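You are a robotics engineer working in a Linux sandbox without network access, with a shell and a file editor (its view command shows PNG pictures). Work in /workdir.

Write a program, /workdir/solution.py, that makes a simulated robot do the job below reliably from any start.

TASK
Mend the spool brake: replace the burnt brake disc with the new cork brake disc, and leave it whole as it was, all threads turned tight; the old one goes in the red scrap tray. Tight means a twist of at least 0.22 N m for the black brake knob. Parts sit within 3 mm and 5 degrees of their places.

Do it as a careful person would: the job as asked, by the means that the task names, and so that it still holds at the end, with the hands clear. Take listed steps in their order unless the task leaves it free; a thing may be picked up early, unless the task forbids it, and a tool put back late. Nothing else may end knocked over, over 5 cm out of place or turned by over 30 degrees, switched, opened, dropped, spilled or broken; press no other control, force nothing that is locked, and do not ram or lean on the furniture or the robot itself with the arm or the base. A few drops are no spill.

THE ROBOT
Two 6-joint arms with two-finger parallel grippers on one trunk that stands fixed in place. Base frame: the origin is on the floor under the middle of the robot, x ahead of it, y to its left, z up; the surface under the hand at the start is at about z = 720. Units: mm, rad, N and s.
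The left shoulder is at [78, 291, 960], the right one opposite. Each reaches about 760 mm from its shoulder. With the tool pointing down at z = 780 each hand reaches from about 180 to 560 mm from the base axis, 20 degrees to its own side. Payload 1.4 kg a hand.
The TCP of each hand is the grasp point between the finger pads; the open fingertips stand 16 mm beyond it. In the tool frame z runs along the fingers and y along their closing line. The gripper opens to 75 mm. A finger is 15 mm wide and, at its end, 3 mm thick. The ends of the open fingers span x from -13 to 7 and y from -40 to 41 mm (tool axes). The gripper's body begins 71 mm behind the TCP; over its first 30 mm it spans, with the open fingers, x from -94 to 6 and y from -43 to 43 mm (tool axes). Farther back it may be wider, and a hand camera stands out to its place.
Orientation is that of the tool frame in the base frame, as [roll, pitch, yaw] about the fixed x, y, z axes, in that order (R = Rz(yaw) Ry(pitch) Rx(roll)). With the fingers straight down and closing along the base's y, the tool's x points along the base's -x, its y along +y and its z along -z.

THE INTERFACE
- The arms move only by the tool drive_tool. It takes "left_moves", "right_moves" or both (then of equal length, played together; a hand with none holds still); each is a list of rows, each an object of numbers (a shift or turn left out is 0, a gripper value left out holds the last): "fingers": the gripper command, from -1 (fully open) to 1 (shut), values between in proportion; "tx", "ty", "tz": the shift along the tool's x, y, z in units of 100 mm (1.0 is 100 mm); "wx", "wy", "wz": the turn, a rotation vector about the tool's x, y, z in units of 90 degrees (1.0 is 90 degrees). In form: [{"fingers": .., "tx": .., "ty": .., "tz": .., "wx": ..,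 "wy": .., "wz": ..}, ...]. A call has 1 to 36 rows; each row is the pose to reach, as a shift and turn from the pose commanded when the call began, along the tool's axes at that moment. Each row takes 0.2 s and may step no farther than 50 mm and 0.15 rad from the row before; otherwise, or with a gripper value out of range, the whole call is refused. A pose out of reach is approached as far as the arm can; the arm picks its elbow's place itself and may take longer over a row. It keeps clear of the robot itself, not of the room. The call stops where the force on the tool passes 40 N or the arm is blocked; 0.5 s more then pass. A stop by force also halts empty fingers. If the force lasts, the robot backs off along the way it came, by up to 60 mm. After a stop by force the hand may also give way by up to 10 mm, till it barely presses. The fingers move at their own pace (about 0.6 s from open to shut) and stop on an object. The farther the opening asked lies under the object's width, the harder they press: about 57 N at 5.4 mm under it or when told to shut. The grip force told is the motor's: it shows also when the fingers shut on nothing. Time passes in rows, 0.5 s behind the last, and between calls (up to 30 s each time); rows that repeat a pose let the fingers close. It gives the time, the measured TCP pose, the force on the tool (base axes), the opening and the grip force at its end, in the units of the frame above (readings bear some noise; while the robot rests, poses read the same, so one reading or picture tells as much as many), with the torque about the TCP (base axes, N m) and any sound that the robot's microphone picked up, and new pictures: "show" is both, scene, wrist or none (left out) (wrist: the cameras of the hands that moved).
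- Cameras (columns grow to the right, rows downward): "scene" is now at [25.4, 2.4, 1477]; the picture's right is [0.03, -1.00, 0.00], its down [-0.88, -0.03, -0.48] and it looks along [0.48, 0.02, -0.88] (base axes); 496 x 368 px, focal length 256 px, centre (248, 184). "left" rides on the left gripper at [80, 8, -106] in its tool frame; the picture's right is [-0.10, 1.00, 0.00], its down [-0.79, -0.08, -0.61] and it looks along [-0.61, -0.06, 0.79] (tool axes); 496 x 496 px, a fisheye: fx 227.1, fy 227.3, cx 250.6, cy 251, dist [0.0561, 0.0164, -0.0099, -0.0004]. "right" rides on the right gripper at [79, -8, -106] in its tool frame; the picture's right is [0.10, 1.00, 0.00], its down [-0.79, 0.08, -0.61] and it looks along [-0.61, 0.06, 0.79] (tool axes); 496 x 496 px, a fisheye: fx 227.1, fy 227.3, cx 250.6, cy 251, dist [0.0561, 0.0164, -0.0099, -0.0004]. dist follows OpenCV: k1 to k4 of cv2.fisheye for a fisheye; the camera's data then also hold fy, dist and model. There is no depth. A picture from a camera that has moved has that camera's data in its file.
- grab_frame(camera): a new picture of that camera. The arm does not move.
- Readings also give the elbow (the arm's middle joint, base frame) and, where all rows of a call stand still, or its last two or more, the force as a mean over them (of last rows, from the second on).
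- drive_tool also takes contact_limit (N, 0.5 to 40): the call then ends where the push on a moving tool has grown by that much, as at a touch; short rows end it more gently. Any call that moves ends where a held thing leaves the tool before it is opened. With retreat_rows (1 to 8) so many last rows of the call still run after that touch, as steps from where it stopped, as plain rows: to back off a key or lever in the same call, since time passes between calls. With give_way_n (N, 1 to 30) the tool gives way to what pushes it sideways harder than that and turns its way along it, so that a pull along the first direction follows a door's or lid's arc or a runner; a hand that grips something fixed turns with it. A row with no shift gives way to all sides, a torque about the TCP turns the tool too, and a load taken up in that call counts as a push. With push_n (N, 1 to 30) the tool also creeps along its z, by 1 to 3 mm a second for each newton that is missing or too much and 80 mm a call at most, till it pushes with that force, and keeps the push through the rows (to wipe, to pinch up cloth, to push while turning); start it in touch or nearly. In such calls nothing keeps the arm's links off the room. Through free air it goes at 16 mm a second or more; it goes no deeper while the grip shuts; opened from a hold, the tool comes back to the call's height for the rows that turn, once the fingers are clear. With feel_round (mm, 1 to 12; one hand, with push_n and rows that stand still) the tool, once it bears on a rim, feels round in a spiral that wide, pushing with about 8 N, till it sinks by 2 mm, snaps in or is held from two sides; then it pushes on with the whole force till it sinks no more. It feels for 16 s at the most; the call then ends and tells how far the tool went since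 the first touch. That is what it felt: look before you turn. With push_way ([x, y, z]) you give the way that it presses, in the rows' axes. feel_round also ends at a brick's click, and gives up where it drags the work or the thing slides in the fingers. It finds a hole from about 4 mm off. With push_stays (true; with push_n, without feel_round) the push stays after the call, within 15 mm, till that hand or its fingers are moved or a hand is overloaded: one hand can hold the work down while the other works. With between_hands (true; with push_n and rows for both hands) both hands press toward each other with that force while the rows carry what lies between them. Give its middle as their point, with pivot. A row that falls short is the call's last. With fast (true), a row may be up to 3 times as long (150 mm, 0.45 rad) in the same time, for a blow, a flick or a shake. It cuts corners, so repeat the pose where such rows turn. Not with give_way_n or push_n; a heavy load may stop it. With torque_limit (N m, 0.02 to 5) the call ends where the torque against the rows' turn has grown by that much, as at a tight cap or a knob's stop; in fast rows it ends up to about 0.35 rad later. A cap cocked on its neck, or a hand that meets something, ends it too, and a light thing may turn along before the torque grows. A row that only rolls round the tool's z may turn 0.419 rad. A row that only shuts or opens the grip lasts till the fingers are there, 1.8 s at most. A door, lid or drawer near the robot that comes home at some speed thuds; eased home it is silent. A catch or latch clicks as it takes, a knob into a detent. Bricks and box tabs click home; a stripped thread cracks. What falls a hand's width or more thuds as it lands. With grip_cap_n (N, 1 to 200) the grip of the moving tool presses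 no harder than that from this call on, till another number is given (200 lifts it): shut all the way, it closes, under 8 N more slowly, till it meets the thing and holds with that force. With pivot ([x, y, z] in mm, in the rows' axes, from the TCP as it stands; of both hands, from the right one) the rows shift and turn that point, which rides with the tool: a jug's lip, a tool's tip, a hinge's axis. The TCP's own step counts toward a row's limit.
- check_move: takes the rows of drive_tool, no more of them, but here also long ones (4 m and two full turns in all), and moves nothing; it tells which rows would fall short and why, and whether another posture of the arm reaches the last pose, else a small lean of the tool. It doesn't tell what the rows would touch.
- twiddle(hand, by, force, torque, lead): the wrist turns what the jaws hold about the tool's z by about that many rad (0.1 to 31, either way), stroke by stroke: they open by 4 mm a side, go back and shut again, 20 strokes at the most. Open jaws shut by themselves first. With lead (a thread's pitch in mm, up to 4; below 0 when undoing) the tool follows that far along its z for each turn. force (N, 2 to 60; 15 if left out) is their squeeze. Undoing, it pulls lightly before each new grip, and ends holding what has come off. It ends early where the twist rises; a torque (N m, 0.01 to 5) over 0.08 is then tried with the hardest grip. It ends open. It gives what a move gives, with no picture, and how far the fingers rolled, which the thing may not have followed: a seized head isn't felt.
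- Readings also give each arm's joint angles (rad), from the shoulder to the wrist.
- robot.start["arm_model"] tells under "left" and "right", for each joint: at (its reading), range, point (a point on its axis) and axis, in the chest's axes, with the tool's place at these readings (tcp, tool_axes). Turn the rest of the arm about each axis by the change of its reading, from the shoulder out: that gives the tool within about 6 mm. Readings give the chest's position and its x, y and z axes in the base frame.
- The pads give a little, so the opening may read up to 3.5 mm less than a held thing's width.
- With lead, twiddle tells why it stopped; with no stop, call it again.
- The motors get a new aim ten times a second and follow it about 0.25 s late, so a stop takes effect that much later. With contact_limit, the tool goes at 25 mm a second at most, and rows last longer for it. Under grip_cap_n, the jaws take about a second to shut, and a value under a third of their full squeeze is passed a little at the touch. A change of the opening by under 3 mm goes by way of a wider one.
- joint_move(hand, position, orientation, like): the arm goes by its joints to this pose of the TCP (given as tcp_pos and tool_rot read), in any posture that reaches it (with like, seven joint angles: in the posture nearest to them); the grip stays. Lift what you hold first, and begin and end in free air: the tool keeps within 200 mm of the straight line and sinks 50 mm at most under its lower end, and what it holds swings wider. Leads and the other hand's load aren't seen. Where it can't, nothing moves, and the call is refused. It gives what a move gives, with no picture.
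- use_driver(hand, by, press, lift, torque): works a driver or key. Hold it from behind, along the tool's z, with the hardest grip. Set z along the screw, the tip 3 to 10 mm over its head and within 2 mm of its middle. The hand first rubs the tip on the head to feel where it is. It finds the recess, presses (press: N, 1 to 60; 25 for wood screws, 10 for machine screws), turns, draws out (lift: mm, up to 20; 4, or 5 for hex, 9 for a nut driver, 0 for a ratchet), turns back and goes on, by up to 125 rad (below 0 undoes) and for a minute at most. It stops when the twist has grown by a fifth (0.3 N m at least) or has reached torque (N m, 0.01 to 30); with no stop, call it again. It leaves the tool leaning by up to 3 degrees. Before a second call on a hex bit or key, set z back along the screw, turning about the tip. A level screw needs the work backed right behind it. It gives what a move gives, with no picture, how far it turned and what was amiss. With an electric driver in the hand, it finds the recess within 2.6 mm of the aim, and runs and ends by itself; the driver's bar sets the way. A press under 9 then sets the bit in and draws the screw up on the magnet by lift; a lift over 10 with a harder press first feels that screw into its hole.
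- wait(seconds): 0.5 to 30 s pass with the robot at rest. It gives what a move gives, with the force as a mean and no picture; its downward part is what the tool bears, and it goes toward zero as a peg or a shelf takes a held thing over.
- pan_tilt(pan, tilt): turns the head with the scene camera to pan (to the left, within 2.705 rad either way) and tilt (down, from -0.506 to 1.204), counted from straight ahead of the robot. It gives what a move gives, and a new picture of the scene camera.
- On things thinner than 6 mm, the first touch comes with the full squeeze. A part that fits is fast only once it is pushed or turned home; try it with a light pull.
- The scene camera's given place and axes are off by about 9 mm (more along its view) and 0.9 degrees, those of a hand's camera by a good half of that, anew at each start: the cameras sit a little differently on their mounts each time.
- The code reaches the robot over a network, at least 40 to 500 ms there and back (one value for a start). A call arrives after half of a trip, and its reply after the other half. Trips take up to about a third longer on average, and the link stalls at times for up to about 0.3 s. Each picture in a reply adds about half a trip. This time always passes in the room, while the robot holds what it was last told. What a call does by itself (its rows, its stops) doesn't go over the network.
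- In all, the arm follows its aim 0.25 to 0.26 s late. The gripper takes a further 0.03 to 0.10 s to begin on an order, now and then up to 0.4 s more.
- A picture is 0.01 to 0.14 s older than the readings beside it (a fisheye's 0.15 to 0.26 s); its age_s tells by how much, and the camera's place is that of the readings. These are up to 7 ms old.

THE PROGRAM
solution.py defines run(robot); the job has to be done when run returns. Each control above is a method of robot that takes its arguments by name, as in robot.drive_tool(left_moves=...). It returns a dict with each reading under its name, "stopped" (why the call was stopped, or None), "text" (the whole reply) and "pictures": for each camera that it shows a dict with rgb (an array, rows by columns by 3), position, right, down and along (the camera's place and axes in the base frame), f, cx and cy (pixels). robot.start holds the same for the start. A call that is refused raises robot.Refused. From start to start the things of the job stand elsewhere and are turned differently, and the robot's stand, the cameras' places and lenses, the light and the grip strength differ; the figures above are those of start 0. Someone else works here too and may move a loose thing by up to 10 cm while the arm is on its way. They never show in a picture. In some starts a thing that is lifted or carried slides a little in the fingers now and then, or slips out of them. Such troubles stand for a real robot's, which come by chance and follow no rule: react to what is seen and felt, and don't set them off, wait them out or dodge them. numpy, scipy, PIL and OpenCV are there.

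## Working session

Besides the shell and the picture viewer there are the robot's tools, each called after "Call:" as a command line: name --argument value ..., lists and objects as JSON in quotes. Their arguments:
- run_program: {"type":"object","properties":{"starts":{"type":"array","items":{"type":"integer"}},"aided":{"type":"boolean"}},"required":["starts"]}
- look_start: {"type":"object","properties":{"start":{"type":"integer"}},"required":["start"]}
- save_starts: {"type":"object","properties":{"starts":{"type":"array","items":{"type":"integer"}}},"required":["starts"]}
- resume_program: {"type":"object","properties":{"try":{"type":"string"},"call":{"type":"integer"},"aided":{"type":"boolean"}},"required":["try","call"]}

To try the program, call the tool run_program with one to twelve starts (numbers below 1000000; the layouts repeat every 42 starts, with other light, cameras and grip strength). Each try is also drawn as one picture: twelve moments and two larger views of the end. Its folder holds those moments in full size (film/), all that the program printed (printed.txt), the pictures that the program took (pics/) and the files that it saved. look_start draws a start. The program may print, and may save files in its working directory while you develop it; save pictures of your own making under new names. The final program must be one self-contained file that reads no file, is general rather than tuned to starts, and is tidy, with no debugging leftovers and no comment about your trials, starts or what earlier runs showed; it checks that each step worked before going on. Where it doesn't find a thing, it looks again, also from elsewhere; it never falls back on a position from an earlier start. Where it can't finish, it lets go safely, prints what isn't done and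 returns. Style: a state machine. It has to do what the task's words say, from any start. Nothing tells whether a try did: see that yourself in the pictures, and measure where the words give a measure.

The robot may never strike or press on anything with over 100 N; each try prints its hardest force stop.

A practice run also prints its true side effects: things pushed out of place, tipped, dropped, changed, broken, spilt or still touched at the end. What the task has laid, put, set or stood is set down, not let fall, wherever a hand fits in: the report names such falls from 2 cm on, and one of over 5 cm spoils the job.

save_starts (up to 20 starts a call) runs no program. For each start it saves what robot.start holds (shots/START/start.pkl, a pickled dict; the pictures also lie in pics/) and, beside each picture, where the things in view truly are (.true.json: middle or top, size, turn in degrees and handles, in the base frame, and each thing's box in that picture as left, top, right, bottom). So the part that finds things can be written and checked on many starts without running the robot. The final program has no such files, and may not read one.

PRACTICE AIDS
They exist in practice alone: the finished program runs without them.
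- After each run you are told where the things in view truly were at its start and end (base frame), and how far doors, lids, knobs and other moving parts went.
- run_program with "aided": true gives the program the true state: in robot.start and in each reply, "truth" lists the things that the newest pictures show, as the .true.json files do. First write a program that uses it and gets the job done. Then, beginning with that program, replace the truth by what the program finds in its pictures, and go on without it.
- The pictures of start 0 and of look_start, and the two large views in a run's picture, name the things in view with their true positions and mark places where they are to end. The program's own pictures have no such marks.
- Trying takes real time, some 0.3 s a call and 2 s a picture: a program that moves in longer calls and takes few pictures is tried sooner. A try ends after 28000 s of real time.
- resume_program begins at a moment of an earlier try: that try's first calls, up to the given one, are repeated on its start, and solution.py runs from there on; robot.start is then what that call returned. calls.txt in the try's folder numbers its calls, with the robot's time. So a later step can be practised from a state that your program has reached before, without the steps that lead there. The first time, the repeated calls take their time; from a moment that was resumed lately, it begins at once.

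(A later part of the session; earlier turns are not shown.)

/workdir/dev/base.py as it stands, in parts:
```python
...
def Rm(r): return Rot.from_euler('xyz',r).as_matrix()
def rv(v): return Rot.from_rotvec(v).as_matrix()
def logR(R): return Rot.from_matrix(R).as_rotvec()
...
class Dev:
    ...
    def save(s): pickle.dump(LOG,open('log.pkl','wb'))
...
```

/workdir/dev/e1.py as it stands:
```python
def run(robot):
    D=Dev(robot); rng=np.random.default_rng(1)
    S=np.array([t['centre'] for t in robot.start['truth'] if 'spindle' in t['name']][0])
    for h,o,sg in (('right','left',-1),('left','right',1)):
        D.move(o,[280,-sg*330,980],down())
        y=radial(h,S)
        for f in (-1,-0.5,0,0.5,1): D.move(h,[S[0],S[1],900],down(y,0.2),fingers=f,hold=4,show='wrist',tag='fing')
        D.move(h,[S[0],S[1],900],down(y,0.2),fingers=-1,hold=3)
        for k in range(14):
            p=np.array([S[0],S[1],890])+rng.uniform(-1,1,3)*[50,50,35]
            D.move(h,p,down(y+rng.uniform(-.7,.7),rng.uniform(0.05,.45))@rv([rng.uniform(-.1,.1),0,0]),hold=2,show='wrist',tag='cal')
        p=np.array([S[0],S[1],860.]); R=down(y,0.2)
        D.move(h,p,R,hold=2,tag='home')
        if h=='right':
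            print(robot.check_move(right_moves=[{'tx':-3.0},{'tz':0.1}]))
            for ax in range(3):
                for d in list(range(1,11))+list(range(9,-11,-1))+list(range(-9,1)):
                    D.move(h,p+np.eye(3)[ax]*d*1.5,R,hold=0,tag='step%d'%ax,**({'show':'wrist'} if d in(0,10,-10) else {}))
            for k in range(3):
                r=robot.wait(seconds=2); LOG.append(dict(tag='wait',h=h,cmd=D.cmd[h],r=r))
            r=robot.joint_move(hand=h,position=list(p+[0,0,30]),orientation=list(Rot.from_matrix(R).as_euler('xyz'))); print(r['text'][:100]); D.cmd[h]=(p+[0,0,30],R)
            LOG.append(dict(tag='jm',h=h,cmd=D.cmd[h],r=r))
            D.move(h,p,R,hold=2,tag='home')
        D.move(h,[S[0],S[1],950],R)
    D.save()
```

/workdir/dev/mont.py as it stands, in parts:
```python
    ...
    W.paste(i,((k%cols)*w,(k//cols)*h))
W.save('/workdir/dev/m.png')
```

```bash
cd /workdir; ls runs/005_start0 | head; cat > dev/kin.py <<'E'
from base import *
J=[0,1,3,4,5,6]
class Kin:
    def __init__(s,m,chest):
        s.at=np.array(m['at'])[J]; s.pt=np.array(m['point'])[J]+chest; s.ax=np.array(m['axis'])[J]; s.ax/=np.linalg.norm(s.ax,axis=1)[:,None]
        s.tcp=np.array(m['tcp'])+chest; s.R=Rot.from_matrix(np.array(m['tool_axes']).T).as_matrix(); s.rng=np.array(m['range'])[J]
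    def fk(s,q,jac=False):
        R=np.eye(3);t=np.zeros(3);A=[];P=[]
        for i in range(6):
            A.append(R@s.ax[i]);P.append(R@s.pt[i]+t)
            Ri=rv(s.ax[i]*(q[i]-s.at[i])); t=t+R@(s.pt[i]-Ri@s.pt[i]); R=R@Ri
        p=R@s.tcp+t
        if jac: return p,R@s.R,np.array([np.r_[np.cross(a,p-b),a] for a,b in zip(A,P)]).T
        return p,R@s.R
    def ik(s,p,R,q):
        q=np.array(q,float)
        for i in range(30):
            a,B,Jm=s.fk(q,True); e=np.r_[p-a,logR(R@B.T)]
            d=np.linalg.solve(Jm,e); q+=d*min(1,0.3/np.abs(d).max())
            if np.abs(d).max()<1e-7:break
        return q
E
cat > dev/a1.py <<'E'
from kin import *
np.set_printoptions(precision=1,suppress=True,linewidth=200)
L=pickle.load(open('../runs/005_start0/log.pkl','rb'))
K={h:Kin(L[0]['r']['arm_model'][h],np.array([0,0,960.])) for h in('left','right')}
for k,e in enumerate(L[1:]):
    h=e['h'];r=e['r'];q=np.array(r[h+'_joint angles'])[J]
    p,R=K[h].fk(q); qc=K[h].ik(*e['cmd'],q)
    if h=='right' and (e['tag'] not in('step1',)) and (e['tag'][:4]!='step' or k%2==0): print(e['tag'],'cmd',e['cmd'][0],'err',np.array(r[h+'_tcp_pos'])-e['cmd'][0],'dq',(qc-q)*1000,'F',r[h+'_ft_force'], 'fk',p-r[h+'_tcp_pos'] if e['tag']=='cal' else '')
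E
cd dev; python3 a1.py
```

```text
calls.txt
film
film.png
log.pkl
pics
printed.txt
solution.py
fing cmd [416.  -6. 900.] err [-0.4 -0.4  1. ] dq [ 1.3  4.8 -3.7 -0.5 -0.2 -5. ] F [-0.8, -1.5, -0.9] fk 
fing cmd [416.  -6. 900.] err [-0.5 -0.2  0.9] dq [ 1.3  4.8 -1.7 -0.5 -0.2 -3. ] F [-0.8, -0.8, 0.0] fk 
fing cmd [416.  -6. 900.] err [-0.3 -0.2  0.9] dq [ 1.3  4.8 -3.7 -0.5 -0.2 -2. ] F [0.2, -0.2, 0.3] fk 
fing cmd [416.  -6. 900.] err [ 0.1 -0.1  0.9] dq [ 1.3  4.8 -3.7  1.5 -0.2 -2. ] F [-0.1, -0.3, -0.3] fk 
fing cmd [416.  -6. 900.] err [0.1 0.  0.1] dq [ 1.3  4.8 -6.7  5.5 -0.2 -2. ] F [-0.8, -0.4, 0.0] fk 
 cmd [416.  -6. 900.] err [-0.2 -0.1  0.5] dq [ 1.3  2.8 -1.7  1.5  1.8 -0. ] F [-1.2, 0.0, -0.1] fk 
cal cmd [417.2  39.  865.1] err [ 0.2 -2.   1.4] dq [  2.2  11.9 -15.4   7.5  -4.1  -4.2] F [-1.3, -2.2, 0.0] fk [0.3 0.3 0.4]
cal cmd [448.8 -15.1 893.5] err [-1.5  1.3 -2.4] dq [-2.1 -6.8  2.3 -1.5  4.9 10.3] F [1.9, 1.2, -0.6] fk [ 0.2 -0.4 -0.2]
cal cmd [399.   22.8 876.2] err [ 1.2 -1.3  1.9] dq [ 3.3  4.7 -1.1 -0.2 -1.9 -4.6] F [-2.1, -2.8, -0.5] fk [-0.   0.2 -0. ]
cal cmd [386.3 -29.8 907.5] err [ 0.3  1.3 -2.2] dq [ -1.1 -10.4   8.1  -0.7   5.7  11.7] F [2.8, 3.2, 0.5] fk [0.1 0.3 0.1]
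cal cmd [462.2  16.5 892.9] err [-23.3 -15.2   1. ] dq [ -9.7  21.8  -0.  -12.2 -15.5  -8.3] F [0.0, 1.4, -0.6] fk [ 0.2 -0.3  0.4]
cal cmd [417.6 -44.4 898.6] err [-22.9 -15.   -2.3] dq [  -7.7  117.7 -187.5   86.4  -11.6   -4.9] F [-1.2, -0.4, -1.2] fk [ 0.3 -0.2  0.4]
cal cmd [370.   -3.1 887.2] err [-18.6 -12.7   2.4] dq [ -18.3  119.4 -179.8   91.   -16.2   -7.9] F [-0.7, -2.0, 0.5] fk [-0.7  0.1 -0.4]
cal cmd [425.3 -30.  913.8] err [-20.  -11.1   4. ] dq [ -11.9  140.  -211.3  107.5  -11.9  -10. ] F [-1.5, -0.8, -0.6] fk [-0.4 -0.1 -0.2]
cal cmd [380.8  26.  902.8] err [-18.  -12.6   3.7] dq [ -15.4  153.5 -247.   128.2  -14.9  -18.6] F [-2.0, -0.9, -0.9] fk [-0.4  0.   0.3]
cal cmd [385.1 -47.8 914.9] err [-19.3 -11.   -0.7] dq [ -11.2  106.5 -150.9   73.5  -11.2   -5.1] F [2.2, 1.2, 1.0] fk [-0.3  0.1  0.2]
cal cmd [393.4 -55.3 900.2] err [-19.1 -10.8   1.9] dq [  -7.3  111.9 -152.6   76.4   -5.8   -0.6] F [-2.5, -1.1, 0.0] fk [-0.   0.1  0.2]
cal cmd [387.5   7.9 911.4] err [-20.9 -12.5   2.5] dq [ -17.7  160.  -261.8  134.6  -14.4  -19.5] F [-0.8, -0.9, 0.0] fk [ 0.3  0.2 -0. ]
cal cmd [455.5 -13.7 896.3] err [-20.9 -10.3   5.2] dq [ -13.1  166.  -269.   139.7   -7.     3.7] F [-0.9, -0.4, 0.3] fk [0.  0.1 0.4]
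cal cmd [448.7  32.6 901.2] err [-20.5 -13.1   2.6] dq [  -9.9  143.7 -238.9  113.9  -13.3   -9.3] F [0.6, 1.1, 0.0] fk [ 0.3 -0.1  0.3]
home cmd [416.  -6. 860.] err [-17.8 -10.2   3.1] dq [ -12.7  125.5 -201.2  110.3  -17.2  -12. ] F [0.8, 0.6, 0.3] fk 
step0 cmd [417.5  -6.  860. ] err [-19.  -10.8   2.9] dq [ -13.7  128.9 -209.7  112.4  -17.6  -12. ] F [-0.7, -0.4, 0.6] fk 
step0 cmd [420.5  -6.  860. ] err [-19.2 -11.4   4.2] dq [ -11.7  137.8 -219.9  117.7  -17.4  -10.9] F [-1.3, -1.4, 0.5] fk 
step0 cmd [423.5  -6.  860. ] err [-18.8 -11.9   5. ] dq [ -10.7  139.9 -223.6  121.3  -16.2   -9.8] F [-0.9, -1.5, -0.7] fk 
step0 cmd [426.5  -6.  860. ] err [-19.  -11.9   4.5] dq [ -11.6  143.3 -231.8  124.1  -15.    -8.7] F [-0.6, -0.3, 0.2] fk 
step0 cmd [429.5  -6.  860. ] err [-18.5 -11.1   5.8] dq [ -11.5  141.9 -224.5  119.3  -15.8   -8.5] F [1.2, 0.9, -0.3] fk 
step0 cmd [429.5  -6.  860. ] err [-17.4 -10.8   5.1] dq [  -9.5  134.9 -217.5  118.3  -15.8   -8.5] F [-0.4, -0.4, 0.1] fk 
step0 cmd [426.5  -6.  860. ] err [-17.6 -12.6   1.6] dq [  -7.6  127.3 -215.8  114.1  -15.    -4.7] F [1.4, 1.7, -0.1] fk 
step0 cmd [423.5  -6.  860. ] err [-16.8 -12.8   0.5] dq [  -7.7  120.9 -207.6  112.3  -14.2   -2.8] F [4.0, 2.5, 0.5] fk 
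step0 cmd [420.5  -6.  860. ] err [-16.8 -12.7   1. ] dq [  -6.7  120.8 -203.9  108.7  -13.4   -2.9] F [2.4, 1.6, 0.3] fk 
step0 cmd [417.5  -6.  860. ] err [-16.8 -12.2   1.1] dq [  -7.7  117.9 -198.7  107.4  -12.6   -2. ] F [3.0, 2.3, 0.7] fk 
step0 cmd [414.5  -6.  860. ] err [-17.4 -11.7   1.5] dq [  -9.7  118.2 -195.9  103.3  -13.8   -5. ] F [1.3, 0.9, -0.3] fk 
step0 cmd [411.5  -6.  860. ] err [-17.6 -11.9   1.6] dq [  -8.6  117.7 -192.5  102.5  -13.    -4. ] F [5.2, 3.2, -0.5] fk 
step0 cmd [408.5  -6.  860. ] err [-18.2 -11.7   0.1] dq [  -9.5  114.4 -194.5  102.8  -12.2   -6. ] F [0.9, 1.0, 0.6] fk 
step0 cmd [405.5  -6.  860. ] err [-17.6 -11.1   0.3] dq [ -11.3  111.2 -186.9  100.3  -11.4   -4.9] F [2.7, 1.3, -0.5] fk 
step0 cmd [402.5  -6.  860. ] err [-17.6 -10.3  -0.3] dq [ -12.1  108.2 -183.6  100.1  -10.5   -5.7] F [1.1, 1.5, -0.2] fk 
step0 cmd [402.5  -6.  860. ] err [-18.5 -12.4  -0.4] dq [  -8.1  113.2 -194.6  104.1  -10.5   -5.7] F [-0.5, 0.9, 0.1] fk 
step0 cmd [405.5  -6.  860. ] err [-19.  -10.8   2.4] dq [ -12.3  123.2 -200.9  109.3  -11.4   -9.9] F [-1.3, -0.1, -0.4] fk 
step0 cmd [408.5  -6.  860. ] err [-19.3  -9.7   3.7] dq [ -15.5  128.4 -202.5  111.8  -12.2  -13. ] F [-2.6, -1.2, -0.7] fk 
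step0 cmd [411.5  -6.  860. ] err [-19.8  -9.4   4.5] dq [ -15.6  129.7 -205.5  110.5  -13.   -13. ] F [-0.3, 0.3, -1.7] fk 
step0 cmd [414.5  -6.  860. ] err [-19.1  -9.6   4.1] dq [ -14.7  130.2 -205.9  113.3  -11.8  -12. ] F [-3.2, -2.2, -1.5] fk 
step2 cmd [416.   -6.  861.5] err [-17.5 -12.9   4. ] dq [  -5.7  132.4 -212.3  113.5  -12.2   -2. ] F [-0.9, -0.9, -0.1] fk 
step2 cmd [416.   -6.  864.5] err [-17.2 -12.5   3.1] dq [  -7.7  130.3 -212.5  115.9  -12.2   -3. ] F [-0.6, -0.7, -0.4] fk 
step2 cmd [416.   -6.  867.5] err [-18.5 -12.4   1. ] dq [  -9.7  128.2 -215.   115.4  -12.2   -3. ] F [-0.5, -0.5, -1.6] fk 
step2 cmd [416.   -6.  870.5] err [-18.8 -12.7  -0.1] dq [  -7.7  126.4 -215.7  116.   -12.2   -3. ] F [-0.7, -1.2, -0.6] fk 
step2 cmd [416.   -6.  873.5] err [-18.  -12.3  -0.1] dq [  -7.7  124.6 -213.6  113.7  -12.2   -3. ] F [0.1, -0.2, -1.3] fk 
step2 cmd [416.   -6.  873.5] err [-18.2 -12.3   0.8] dq [  -9.7  126.6 -210.6  110.7  -12.2   -5. ] F [0.1, 1.0, -0.3] fk 
step2 cmd [416.   -6.  870.5] err [-17.7 -11.9   2.8] dq [  -9.7  126.4 -206.7  109.   -12.2   -5. ] F [0.1, 0.0, -0.4] fk 
step2 cmd [416.   -6.  867.5] err [-17.6 -11.4   4.6] dq [  -9.7  128.2 -201.   106.4  -12.2   -5. ] F [0.6, 0.3, 1.1] fk 
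step2 cmd [416.   -6.  864.5] err [-19.  -11.9   3.1] dq [  -9.7  130.3 -212.5  111.9  -12.2   -7. ] F [-2.3, -2.1, -0.1] fk 
step2 cmd [416.   -6.  861.5] err [-17.8 -11.4   5.2] dq [  -9.7  132.4 -207.3  110.5  -12.2   -5. ] F [1.0, 1.1, 0.0] fk 
step2 cmd [416.   -6.  858.5] err [-17.7 -11.9   5.2] dq [  -9.7  129.7 -203.2  107.2  -12.2   -5. ] F [-2.0, -2.8, 0.8] fk 
step2 cmd [416.   -6.  855.5] err [-16.5 -10.6   6.4] dq [  -9.7  130.1 -198.4  106.9  -12.2   -5. ] F [-0.2, 0.5, 0.7] fk 
step2 cmd [416.   -6.  852.5] err [-17.7 -10.7   5.7] dq [ -11.7  129.6 -200.8  107.8  -12.2   -7. ] F [-3.3, -2.9, -0.3] fk 
step2 cmd [416.   -6.  849.5] err [-16.8 -10.9   5.9] dq [  -9.7  128.3 -199.3  109.7  -12.2   -5. ] F [1.2, 0.8, 0.5] fk 
step2 cmd [416.   -6.  846.5] err [-16.9 -11.5   5.2] dq [  -7.7  126.1 -197.1  104.7  -12.2   -5. ] F [-3.5, -1.7, 0.2] fk 
step2 cmd [416.   -6.  846.5] err [-16.8 -10.7   3.9] dq [  -9.7  124.1 -200.1  113.7  -12.2   -7. ] F [-0.3, 0.0, 0.6] fk 
step2 cmd [416.   -6.  849.5] err [-17.2 -11.7   1.1] dq [  -7.7  121.3 -206.3  118.7  -12.2   -5. ] F [-1.3, -1.1, -1.2] fk 
step2 cmd [416.   -6.  852.5] err [-17.9 -12.    0.3] dq [  -9.7  118.6 -202.8  112.8  -12.2   -5. ] F [-3.1, -1.8, -0.5] fk 
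step2 cmd [416.   -6.  855.5] err [-18.7 -11.9  -1.5] dq [  -9.7  116.1 -207.4  115.9  -12.2   -7. ] F [-2.4, -1.5, -0.2] fk 
step2 cmd [416.   -6.  858.5] err [-18.9 -12.   -1.8] dq [  -9.7  119.7 -211.2  117.2  -12.2   -5. ] F [-0.5, 0.8, 0.2] fk 
wait cmd [416.  -6. 860.] err [-18.9 -12.4  -1.8] dq [  -9.7  118.5 -212.2  115.3  -12.2   -5. ] F [-0.2, 0.7, -1.1] fk 
wait cmd [416.  -6. 860.] err [-18.8 -12.4  -1.6] dq [  -9.7  119.5 -210.2  115.3  -12.2   -5. ] F [0.2, -0.2, -0.2] fk 
wait cmd [416.  -6. 860.] err [-18.8 -12.3  -1.5] dq [  -9.7  119.5 -210.2  115.3  -12.2   -5. ] F [0.3, -0.4, -0.7] fk 
jm cmd [416.  -6. 890.] err [-1.9 -0.3  0.2] dq [ -2.7   7.7 -11.2   3.2  -2.2  -2. ] F [-4.4, -4.3, -1.6] fk 
home cmd [416.  -6. 860.] err [0.3 1.3 3.4] dq [-2.7  4.5  5.8 -2.7 -2.2 -3. ] F [-0.3, 0.0, 0.4] fk 
 cmd [416.  -6. 950.] err [-0.6 -0.4 -5.8] dq [ -0.7  -2.4 -17.7  12.8  -2.2  -2. ] F [-0.6, -0.4, 0.1] fk 
 cmd [ 280. -330.  980.] err [2.4 3.1 0.1] dq [-12.1  -3.8   5.4   4.1  -0.3 -14.1] F [-0.8, 0.6, -0.4] fk 
```

```bash
cd /workdir/dev; cat > vis.py <<'E'
from base import *
import cv2
from scipy import ndimage as ndi
from scipy.optimize import least_squares
class Cam:
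    def __init__(s,p):
        s.rgb=np.asarray(p['rgb']); s.f=np.array([p['f'],p.get('fy',p['f'])]); s.c=np.array([p['cx'],p['cy']]); s.k=np.array(p['dist']) if 'dist' in p else None
        s.pos=np.array(p['position'],float); s.R=Rot.from_matrix(np.array([p['right'],p['down'],p['along']]).T).as_matrix()
    def proj(s,X):
        X=np.asarray(X,float)
        if s.k is None: return X[...,:2]/X[...,2:]*s.f+s.c
        r=np.hypot(X[...,0],X[...,1])+1e-9; t=np.arctan2(r,X[...,2]); t2=t*t
        td=t*(1+t2*(s.k[0]+t2*(s.k[1]+t2*(s.k[2]+t2*s.k[3]))))
        return X[...,:2]*(td/r)[...,None]*s.f+s.c
    def ray(s,uv):
        m=(np.asarray(uv,float)-s.c)/s.f
        if s.k is None: d=np.concatenate([m,np.ones(m.shape[:-1]+(1,))],-1); return d/np.linalg.norm(d,axis=-1,keepdims=True)
        td=np.linalg.norm(m,axis=-1)+1e-9; t=td.copy()
        for i in range(8):
            t2=t*t; t=td/(1+t2*(s.k[0]+t2*(s.k[1]+t2*(s.k[2]+t2*s.k[3]))))
        return np.concatenate([m*(np.sin(t)/td)[...,None],np.cos(t)[...,None]],-1)
    def w2p(s,X): return s.proj((np.asarray(X,float)-s.pos)@s.R)
    def plane(s,uv,z):
        d=s.ray(uv)@s.R.T; return s.pos+d*((z-s.pos[2])/d[...,2])[...,None]
def mont(ims,cols,fn='/workdir/dev/m.png',labels=None):
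    h=max(i.shape[0] for i in ims); w=max(i.shape[1] for i in ims)
    W=np.zeros((h*((len(ims)+cols-1)//cols),w*cols,3),np.uint8)
    for k,i in enumerate(ims):
        i=np.ascontiguousarray(i if i.ndim==3 else np.dstack([i]*3)).astype(np.uint8)
        if labels: cv2.putText(i,str(labels[k]),(3,12),0,0.4,(0,255,0),1)
        W[(k//cols)*h:(k//cols)*h+i.shape[0],(k%cols)*w:(k%cols)*w+i.shape[1]]=i
    cv2.imwrite(fn,W[...,::-1])
def zoom(rgb,c,half,sc,pts=None,gain=1.0):
    M=np.array([[sc,0,(half-c[0])*sc],[0,sc,(half-c[1])*sc]],float)
    im=cv2.warpAffine(rgb,M,(int(2*half*sc),)*2,flags=cv2.INTER_CUBIC)
    if gain!=1: im=(255*(im/255.)**(1/gain)).astype(np.uint8)
    for P,col in (pts or []):
        for p in np.reshape(P,(-1,2)):
            q=M[:,:2]@p+M[:,2]
            if np.all(np.abs(q)<1e4): cv2.circle(im,(int(round(q[0])),int(round(q[1]))),1,col,-1)
    return im
E
cat > a2.py <<'E'
from vis import *
L=pickle.load(open('../runs/005_start0/log.pkl','rb'))
ims=[]
for e in L:
    if e['tag']=='fing': 
        c=Cam(e['r']['pictures'][e['h']]); ims.append(c.rgb[60:380,80:420]); print(e['r'][e['h']+'_width'],end=' ')
mont(ims,5)
E
python3 a2.py
```

```text
75.0 56.2 37.9 19.0 0.2 75.1 55.9 38.1 18.9 0.1 
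```

View /workdir/dev/m.png

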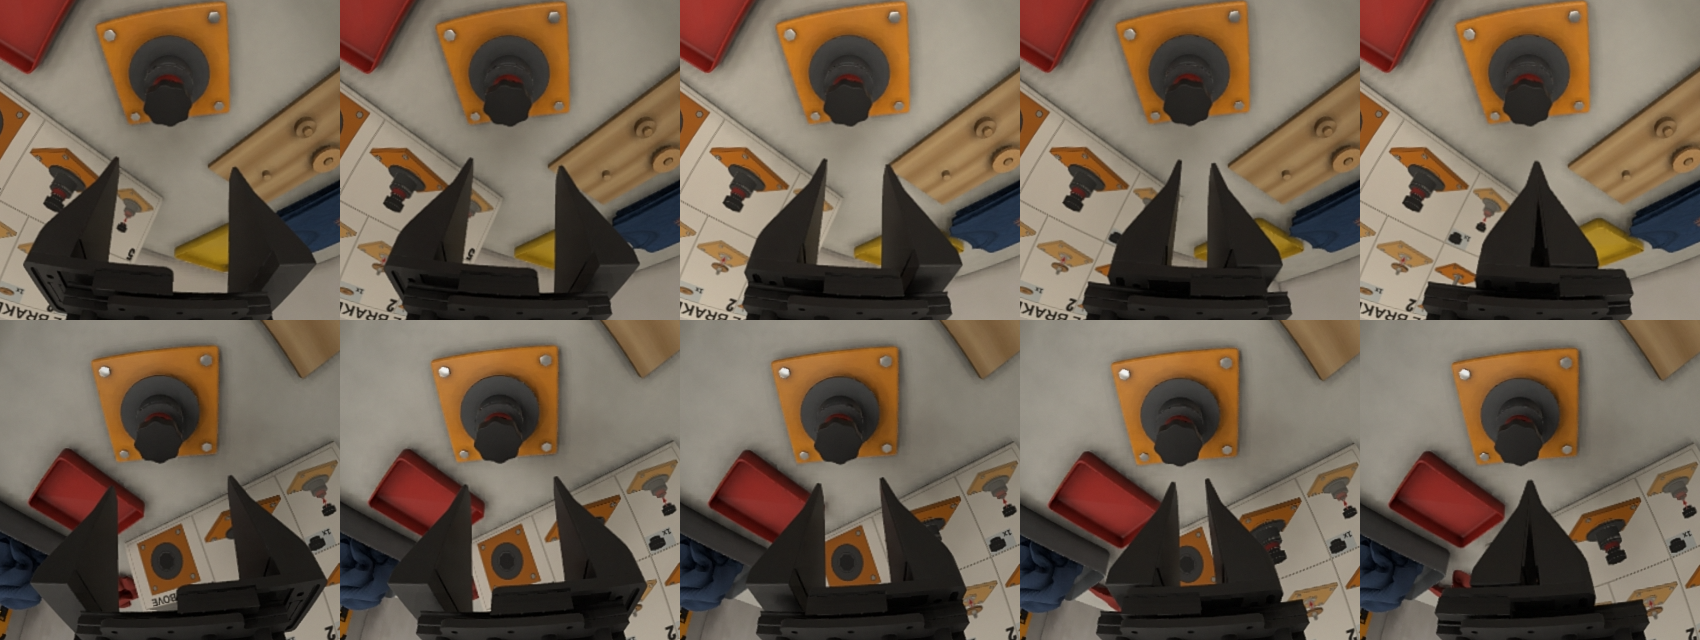

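```bash
cd /workdir/dev; cat > a2.py <<'E'
from vis import *
L=pickle.load(open('../runs/005_start0/log.pkl','rb'))
E=[e for e in L if e['tag']=='cal']
ims=[]
c=Cam(E[0]['r']['pictures']['right']); ims.append(zoom(c.rgb,c.w2p([416,-6,750]),100,4,gain=1.4))
c=Cam([e for e in L if e['tag']=='fing'][2]['r']['pictures']['right']); ims.append(zoom(c.rgb,(255,270),80,5,gain=1.8))
mont(ims,2)
E
python3 a2.py
```

```text
(no output)
```

View /workdir/dev/m.png

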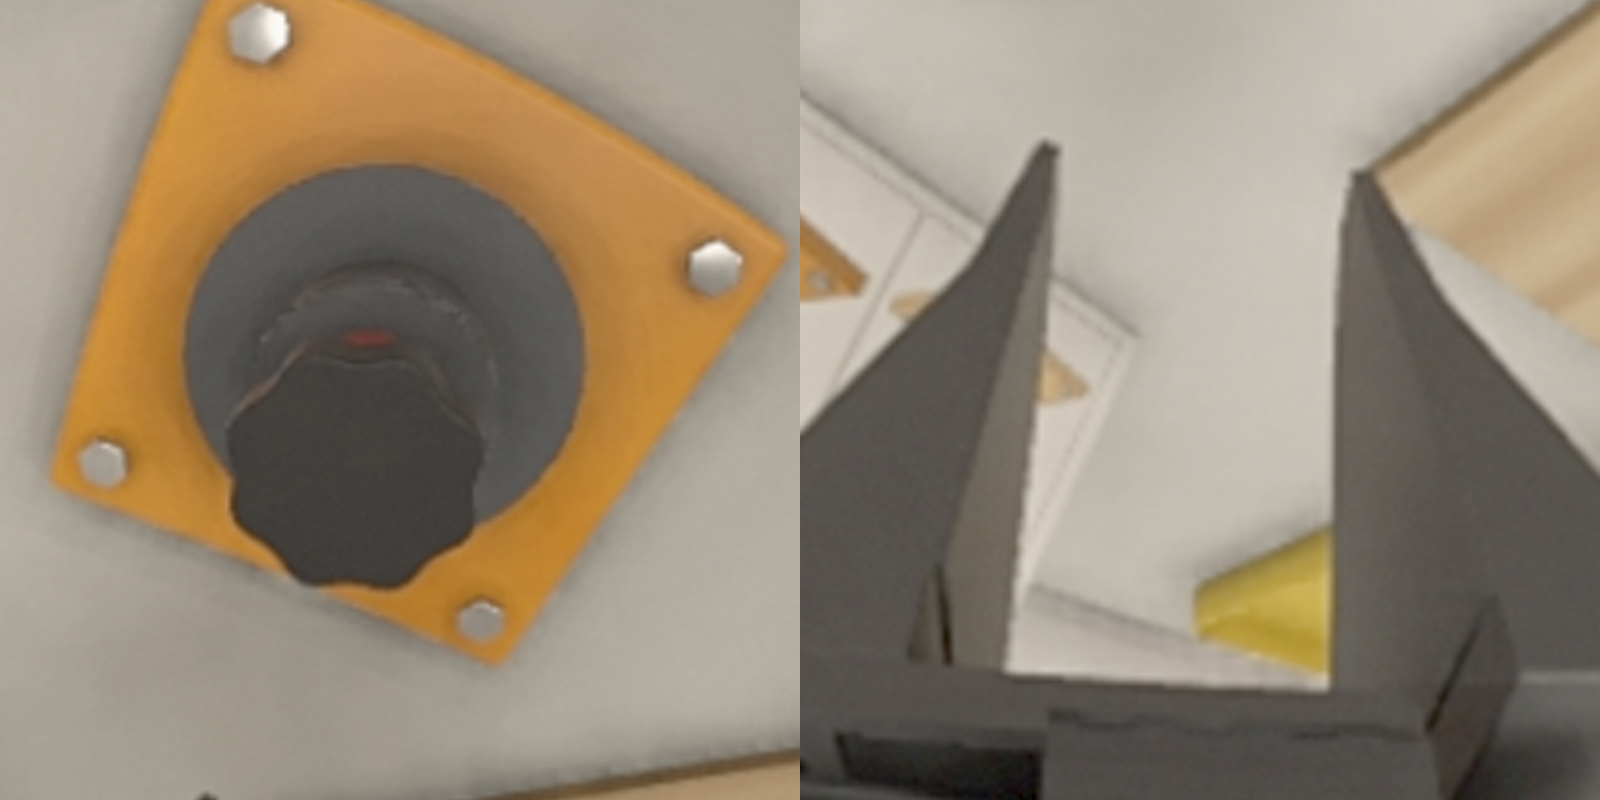

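```bash
cd /workdir/dev; cat > a3.py <<'E'
from vis import *
np.set_printoptions(precision=2,suppress=True,linewidth=200)
ims=[]
for h in('left','right'):
  A=[];M=[]
  for s in range(42):
    d=pickle.load(open(f'../shots/{s}/start.pkl','rb')); c=Cam(d['pictures'][h]); R=Rm(d[h+'_tool_rot'])
    A.append(np.r_[R.T@(c.pos-d[h+'_tcp_pos']),np.degrees(logR(R.T@c.R)),c.f,c.c,c.k*100]); M.append(c.rgb[170:430,70:430].astype(float))
  A=np.array(A);print(h,A.mean(0),'\n',A.std(0)); M=np.array(M)
  ims+=[M.mean(0),M.max(0),M.min(0)]
mont(ims,3)
E
python3 a3.py
python3 -c "
from vis import *
ims=[]
for s in range(0,42,2):
    d=pickle.load(open(f'../shots/{s}/start.pkl','rb')); ims.append(d['pictures']['left']['rgb'][80:380:1,60:440:1][::2,::2])
mont(ims,7,'m2.png')"; python3 -c "
from PIL import Image
a=Image.open('m.png');b=Image.open('m2.png');W=Image.new('RGB',(1330,970));W.paste(a,(0,0));W.paste(b,(0,520));W.save('m.png')"
```

```text
left [  79.45    7.94 -105.38  -28.45  -31.35   91.76  227.1   227.3   250.6   251.      5.61    1.64   -0.99   -0.04] 
 [0.46 0.48 0.31 0.07 0.06 0.07 0.   0.   0.   0.   0.   0.   0.   0.  ]
right [  79.75   -7.61 -106.3   -30.58  -27.71   81.09  227.1   227.3   250.6   251.      5.61    1.64   -0.99   -0.04] 
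 [0.82 0.8  0.21 0.07 0.06 0.06 0.   0.   0.   0.   0.   0.   0.   0.  ]
```

View /workdir/dev/m.png

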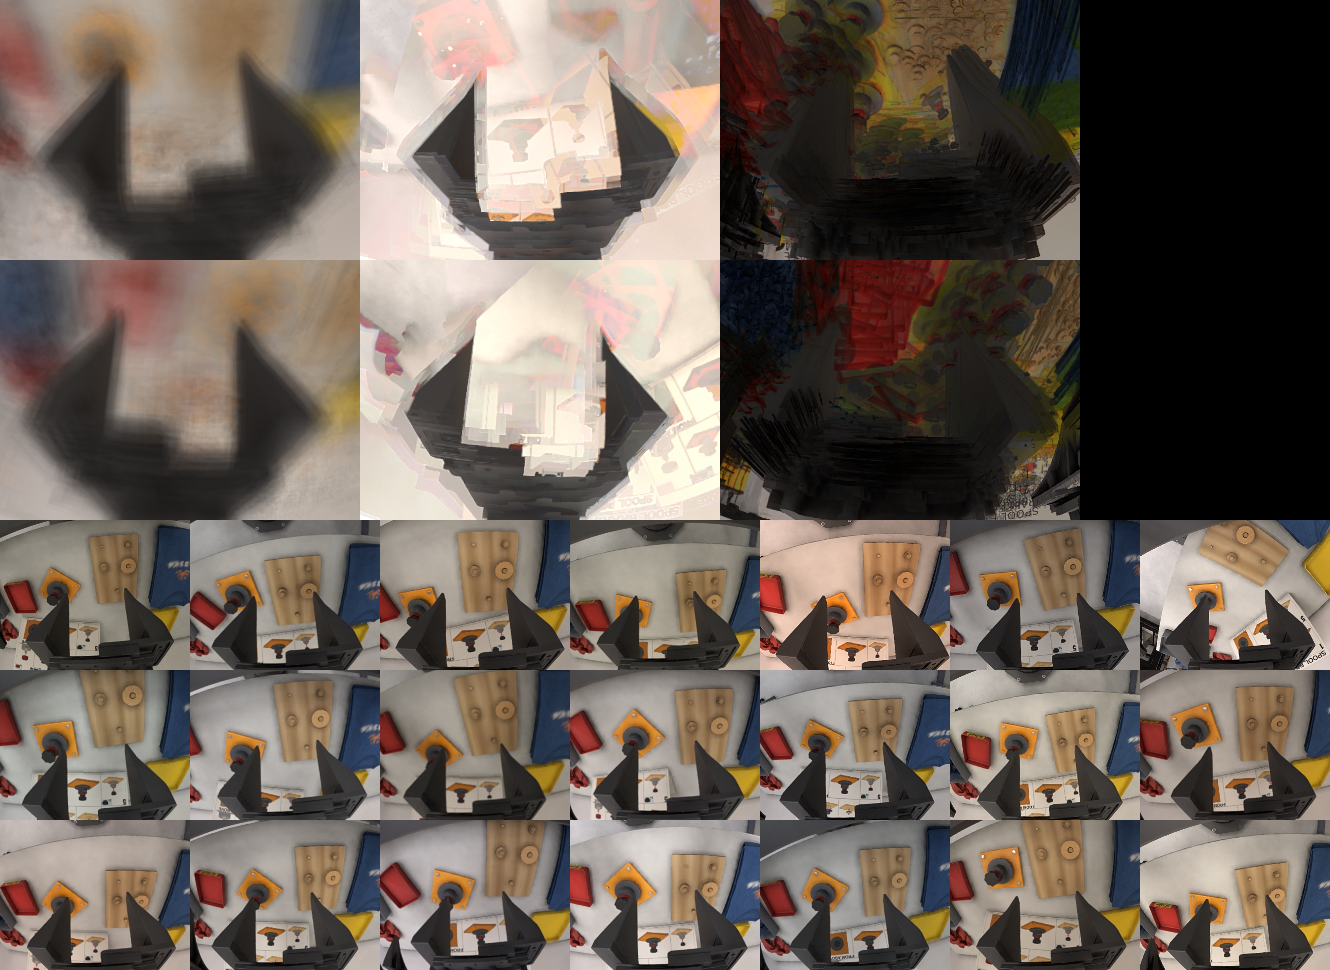

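```bash
cd /workdir/dev; cat >> vis.py <<'E'
def find_edges(img,uv,n,reach,floor):
    """strongest rise of img along n; returns offset, strength"""
    s=np.arange(-reach-2,reach+2.01,0.5); t=np.c_[-n[:,1],n[:,0]]
    prof=0
    for a in (-1,0,1):
        P=uv[:,None]+s[None,:,None]*n[:,None]+a*t[:,None]
        prof=prof+ndi.map_coordinates(img,[P[...,1],P[...,0]],order=1,mode='nearest')/3
    g=ndi.gaussian_filter1d(prof,1.5,axis=1,order=1,mode='nearest')*2
    w=g*np.exp(-0.5*(s/(reach*1.0))**2); w[:,:4]=w[:,-4:]=-1e9
    peak=(g>=np.roll(g,1,1))&(g>np.roll(g,-1,1)); w[~peak]=-1e9
    k=np.clip(w.argmax(1),1,len(s)-2); i=np.arange(len(uv)); a,b,c=g[i,k-1],g[i,k],g[i,k+1]
    off=s[k]+0.5*np.clip(0.5*(a-c)/np.minimum(a-2*b+c,-1e-9),-1,1)
    return off,(w[i,k]>-1e8)&(b>floor),b
E
cat > a4.py <<'E'
from vis import *
np.set_printoptions(precision=2,suppress=True,linewidth=200)
L=pickle.load(open('../runs/005_start0/log.pkl','rb'))
def mount(r,h):
    c=Cam(r['pictures'][h]); R=Rm(r[h+'_tool_rot']); return c,R.T@(c.pos-r[h+'_tcp_pos']),R.T@c.R
A=np.array([np.r_[mount(e['r'],'right')[1],np.degrees(logR(mount(e['r'],'right')[2]))] for e in L if 'right' in e['r']['pictures']]); print(A.mean(0),A.std(0),A[0])
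r=[e for e in L if e['tag']=='fing'][2]['r']; c,p,R=mount(r,'right')
def tri(a,b):
    da=R@c.ray(a); db=R@c.ray(b)*[1,-1,1]; pb=p*[1,-1,1]
    t=np.linalg.lstsq(np.c_[da,-db],pb-p,rcond=None)[0]; return p+t[0]*da,pb+t[1]*db
print(tri((223,219),(289.4,225)),tri((226.4,219.5),(285.4,225)),tri((209,243.6),(304,251)),tri((226,236),(283,238)),tri((215.6,324),(281,328)),sep='\n')
c=Cam([e for e in L if e['tag']=='fing'][0]['r']['pictures']['right']); c2=Cam([e for e in L if e['tag']=='fing'][4]['r']['pictures']['right'])
mont([zoom(c.rgb,(180,275),85,4,gain=1.8),zoom(c.rgb,(340,275),85,4,gain=1.8),zoom(c2.rgb,(255,275),85,4,gain=1.8)],3)
E
python3 a4.py
```

```text
[  80.22   -7.73 -106.54  -30.59  -27.72   81.09] [0.17 0.3  0.15 0.04 0.04 0.04] [  80.14   -8.25 -106.35  -30.59  -27.68   81.1 ]
(array([ 25.94, -15.97, -13.12]), array([ 25.86, -15.97, -13.17]))
(array([ 24.7 , -14.48, -11.21]), array([ 24.55, -14.48, -11.3 ]))
(array([ 25.05, -19.78, -32.26]), array([ 25.11, -19.78, -32.22]))
(array([ 17.71, -14.06, -15.1 ]), array([ 18.81, -13.95, -14.34]))
(array([-12.47, -15.8 , -45.21]), array([-12.55, -15.8 , -45.34]))
```

View /workdir/dev/m.png

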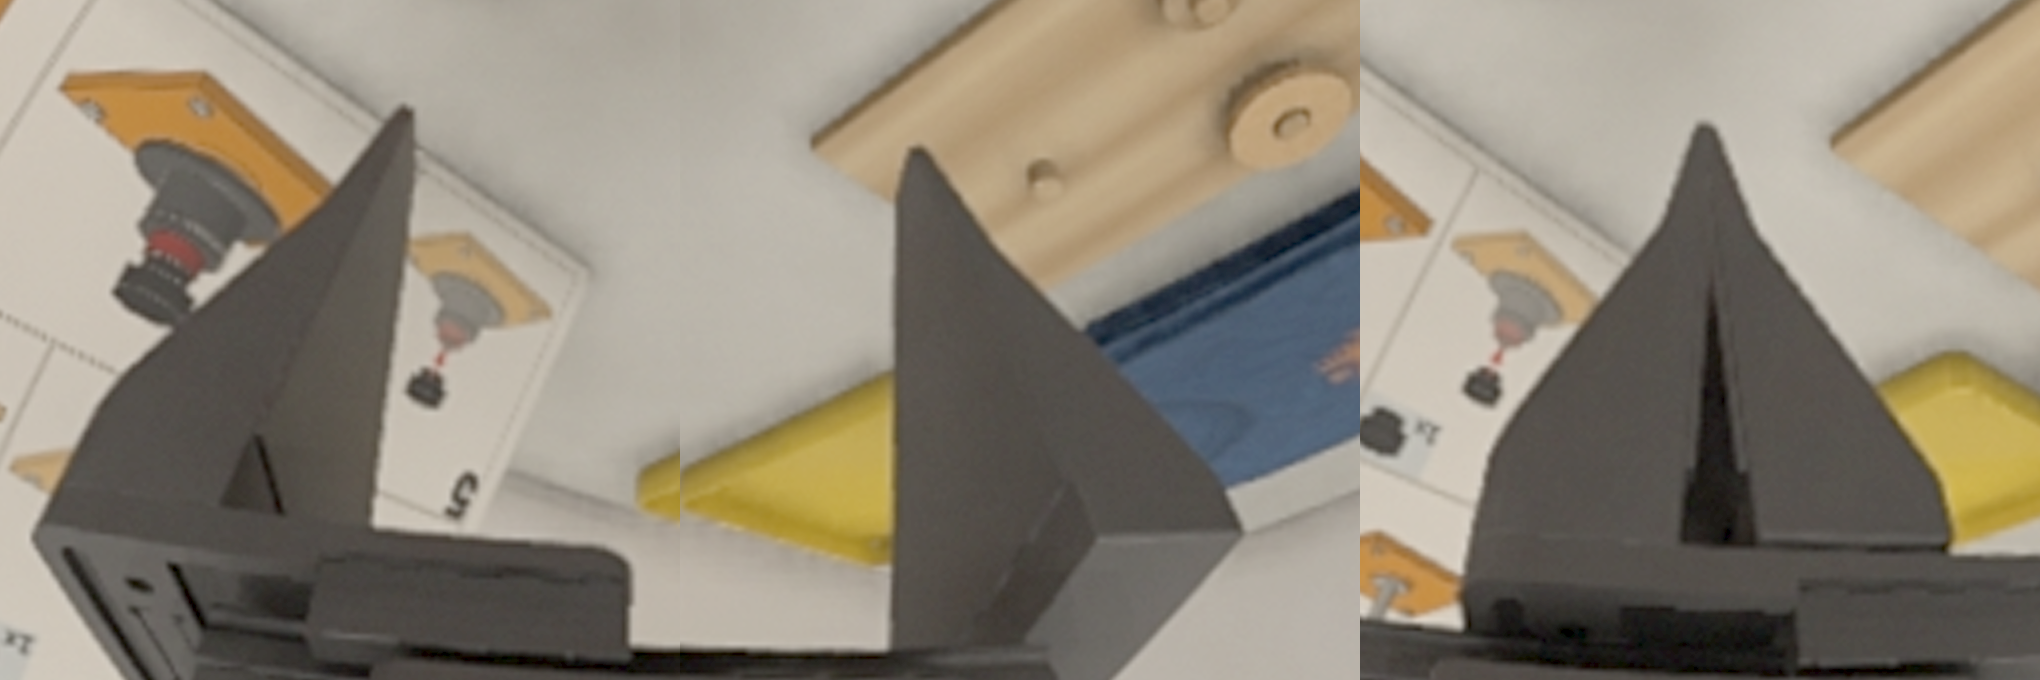

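```bash
cd /workdir/dev; cat > a5.py <<'E'
from vis import *
np.set_printoptions(precision=2,suppress=True,linewidth=200)
L=pickle.load(open('../runs/005_start0/log.pkl','rb'))
def mount(r,h):
    c=Cam(r['pictures'][h]); R=Rm(r[h+'_tool_rot']); return c,R.T@(c.pos-r[h+'_tcp_pos']),R.T@c.R
F=[e for e in L if e['tag']=='fing']
c,p,R=mount(F[0]['r'],'right')
# vertices: 0 tip outer,1 kink,2 shoulder a,3 shoulder b,4 base, 5 tip inner, 6 far tip inner, 7 far base inner
obs=[(0,75,-1,195,216.8),(1,75,-1,175.5,241.2),(2,75,-1,126.2,283),(3,75,-1,120,291),(4,75,-1,103.7,324.2),(5,75,-1,198,217),(6,75,-1,198.5,232),(7,75,-1,187.5,321),
(0,75,1,316.2,227.5),(1,75,1,333.7,253),(2,75,1,383.7,303.7),(3,75,1,390.5,312),(5,75,1,312.5,227),(6,75,1,309.2,240),(7,75,1,308,330),(4,75,1,400,340),
(0,37.9,-1,223,219),(0,37.9,1,289.4,225),(5,37.9,-1,226.4,219.5),(5,37.9,1,285.4,225),(1,37.9,-1,209,243.6),(1,37.9,1,304,251),(7,37.9,-1,215.6,324),(7,37.9,1,281,328),(6,37.9,1,283,238)]
def res(x):
    V=x[6:].reshape(-1,3); o=[]
    for k,w,s,u,v in obs:
        X=np.array([V[k,0],s*(V[k,1]+w/2),V[k,2]]); o+=list(c.proj((X-p-x[:3])@(rv(x[3:6])@R))-[u,v])
    return np.r_[o,x[:3]/3,x[3:6]/0.005,V[5,1]*3,V[6,1]*3,V[7,1]*1]
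x0=np.r_[np.zeros(6),np.tile([0,3,0.],8)]
s=least_squares(res,x0,loss='soft_l1'); print(s.x[:6],s.x[6:].reshape(-1,3),s.fun); V=s.x[6:].reshape(-1,3)
SEG=[(0,1,8),(1,2,10),(3,4,4),(6,7,12),(5,6,3),(5,0,1)]
def outline(V,w):
    P=[];T=[]
    for sg in(-1,1):
        W=np.c_[V[:,0],sg*(V[:,1]+w/2),V[:,2]]
        for a,b,n in SEG:
            if (a,b)==(3,4) and sg>0 and 0: continue
            f=(np.arange(n)+1)/(n+1); P.append(W[a]+f[:,None]*(W[b]-W[a])); T.append(np.tile((W[b]-W[a])*sg*(-1 if (a,b) in((6,7),(5,6)) else 1),(n,1)))
    return np.vstack(P),np.vstack(T)
def view(c,p,R,d,V,w):
    P,T=outline(V,w); M=rv(d[3:6])@R; uv=c.proj((P-p-d[:3])@M); t=c.proj((P+T*0.01-p-d[:3])@M)-uv; t/=np.linalg.norm(t,axis=1)[:,None]
    return uv,np.c_[t[:,1],-t[:,0]]
G=[]
for h in('right','left'):
    for st in range(42):
        d=pickle.load(open(f'../shots/{st}/start.pkl','rb')); c,p,R=mount(d,h); vs=[(c,d[h+'_width'])]
        if st==0: vs+=[(Cam(e['r']['pictures'][h]),e['r'][h+'_width']) for e in L[1:] if e['h']==h and e['tag'] in('fing','cal')][:12]
        G.append(dict(h=h,p=p,R=R,vs=vs,d=np.zeros(6)))
for h in('right','left'):
    pm=np.mean([g['p'] for g in G if g['h']==h],0); Rr=Rot.from_matrix([g['R'] for g in G if g['h']==h]).mean().as_matrix(); print(h,pm,logR(Rr)*1000)
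    for g in G:
        if g['h']==h: g['p']=pm; g['R']=Rr
def measure(g,V,reach):
    out=[]
    for c,w in g['vs']:
        if w<10: continue
        uv,n=view(c,g['p'],g['R'],g['d'],V,w); I=c.rgb.max(2).astype(float)
        off,ok,b=find_edges(I,uv,n,reach,6); q=uv+off[:,None]*n
        ins=ndi.map_coordinates(I,(q-2*n).T[::-1],order=1); ok&=ins<85
        if w<50: ok[22:38]=False; ok[60:]=False
        out.append((c,w,q,n,ok))
    return out
def gres(g,d,V,M): return np.concatenate([((view(c,g['p'],g['R'],d,V,w)[0]-q)*n).sum(1)[ok] for c,w,q,n,ok in M])
for it in range(6):
    H=np.zeros((24,24));B=np.zeros(24); rr=[]
    for g in G:
        for reach in ((20,10,5,3) if it<2 else (3,)):
            M=measure(g,V,reach)
            s=least_squares(lambda d:np.r_[gres(g,d,V,M)/0.3,d[:3]/3,d[3:]/0.005],g['d'],loss='soft_l1' if reach>3 else 'cauchy',f_scale=2,x_scale=[1,1,1,.01,.01,.01]); g['d']=s.x
        f=lambda x:gres(g,x[:6],x[6:].reshape(-1,3),M)/0.3
        x=np.r_[g['d'],V.ravel()]; r=f(x); Jm=np.array([(f(x+1e-4*e)-r)/1e-4 for e in np.eye(30)]).T; wt=1/(1+(r/2)**2); rr.append(np.median(np.abs(r))*.3)
        A=Jm.T@(Jm*wt[:,None]); b=Jm.T@(wt*r); pr=1/np.array([3,3,3,.005,.005,.005])**2; A[:6,:6]+=np.diag(pr); b[:6]+=pr*g['d']
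        K=A[6:,:6]@np.linalg.inv(A[:6,:6]); H+=A[6:,6:]-K@A[:6,6:]; B+=b[6:]-K@b[:6]
    H+=np.eye(24)*0.3
    for k in(16,19): H[k,k]+=100; B[k]+=100*V.ravel()[k]
    V=V-np.linalg.solve(H,B).reshape(-1,3); print(it,np.median(rr),np.max(rr))
print(repr(V)); D=np.array([g['d'] for g in G])*[1,1,1,57.3,57.3,57.3]; print(D[:42].mean(0),D[42:].mean(0),D.std(0),D[0],D[42])
ims=[]
for g in (G[0],G[5],G[50]):
    c,w,q,n,ok=measure(g,V,3)[0]; ims.append(zoom(c.rgb,(250,290),150,2,[(view(c,g['p'],g['R'],g['d'],V,w)[0],(0,255,0))],1.5))
mont(ims,3)
E
python3 a5.py
```

```text
[ 0.   -1.97 -0.    0.01 -0.   -0.  ] [[  7.17   2.49  19.43]
 [  6.69   7.49  -7.25]
 [ 16.75  14.99 -51.66]
 [ 19.06  14.2  -57.88]
 [ 11.63  19.27 -67.71]
 [  7.07   0.07  19.42]
 [ -2.94   0.01  18.42]
 [-40.15   1.13 -27.16]] [-0.41 -0.11  0.38 -0.67 -0.1   1.24 -0.12  1.32  0.05 -0.23  0.26  0.09  0.02 -1.03 -0.63  0.25 -0.09  0.29  0.28  0.94  0.01 -1.67 -0.01 -1.93  0.15  0.55  0.02  0.67  0.23 -1.01  0.02  0.27  0.09
 -0.13 -0.25 -0.08  0.44 -0.19  0.1  -0.31 -0.26 -0.38 -0.32  0.28  0.64  0.19 -0.79  0.23 -0.17  0.17  0.   -0.66 -0.    1.92 -0.   -0.18  0.21  0.02  1.13]
right [  79.75   -7.61 -106.3 ] [-533.64 -483.64 1415.35]
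left [  79.45    7.94 -105.38] [-496.62 -547.17 1601.55]
0 0.260847859182615 0.404223123985782
1 0.12887641783432524 0.430118872250536
2 0.13016973754481592 0.4205438244336661
3 0.11948925541188951 0.33420437686032306
4 0.12240496747052196 0.34013242425916707
5 0.11963968102628333 0.3261423227960959
array([[  5.54,   2.57,  17.48],
       [  5.56,   7.51, -10.08],
       [  6.21,  26.51, -57.83],
       [ 11.27,  19.58, -54.68],
       [ 10.97,  19.82, -73.14],
       [  4.11,   0.29,  17.29],
       [ -7.06,  -0.27,  14.78],
       [-45.61,   1.82, -28.7 ]])
[-0.39 -0.61 -0.1  -0.2   0.04 -0.12] [ 0.26  0.53  0.16 -0.    0.01  0.06] [4.12 2.95 4.86 0.53 0.45 0.42] [-0.81 -2.54 -4.73  0.2   0.01  0.28] [-1.84 -0.13 -5.99 -0.08  0.28  0.21]
```

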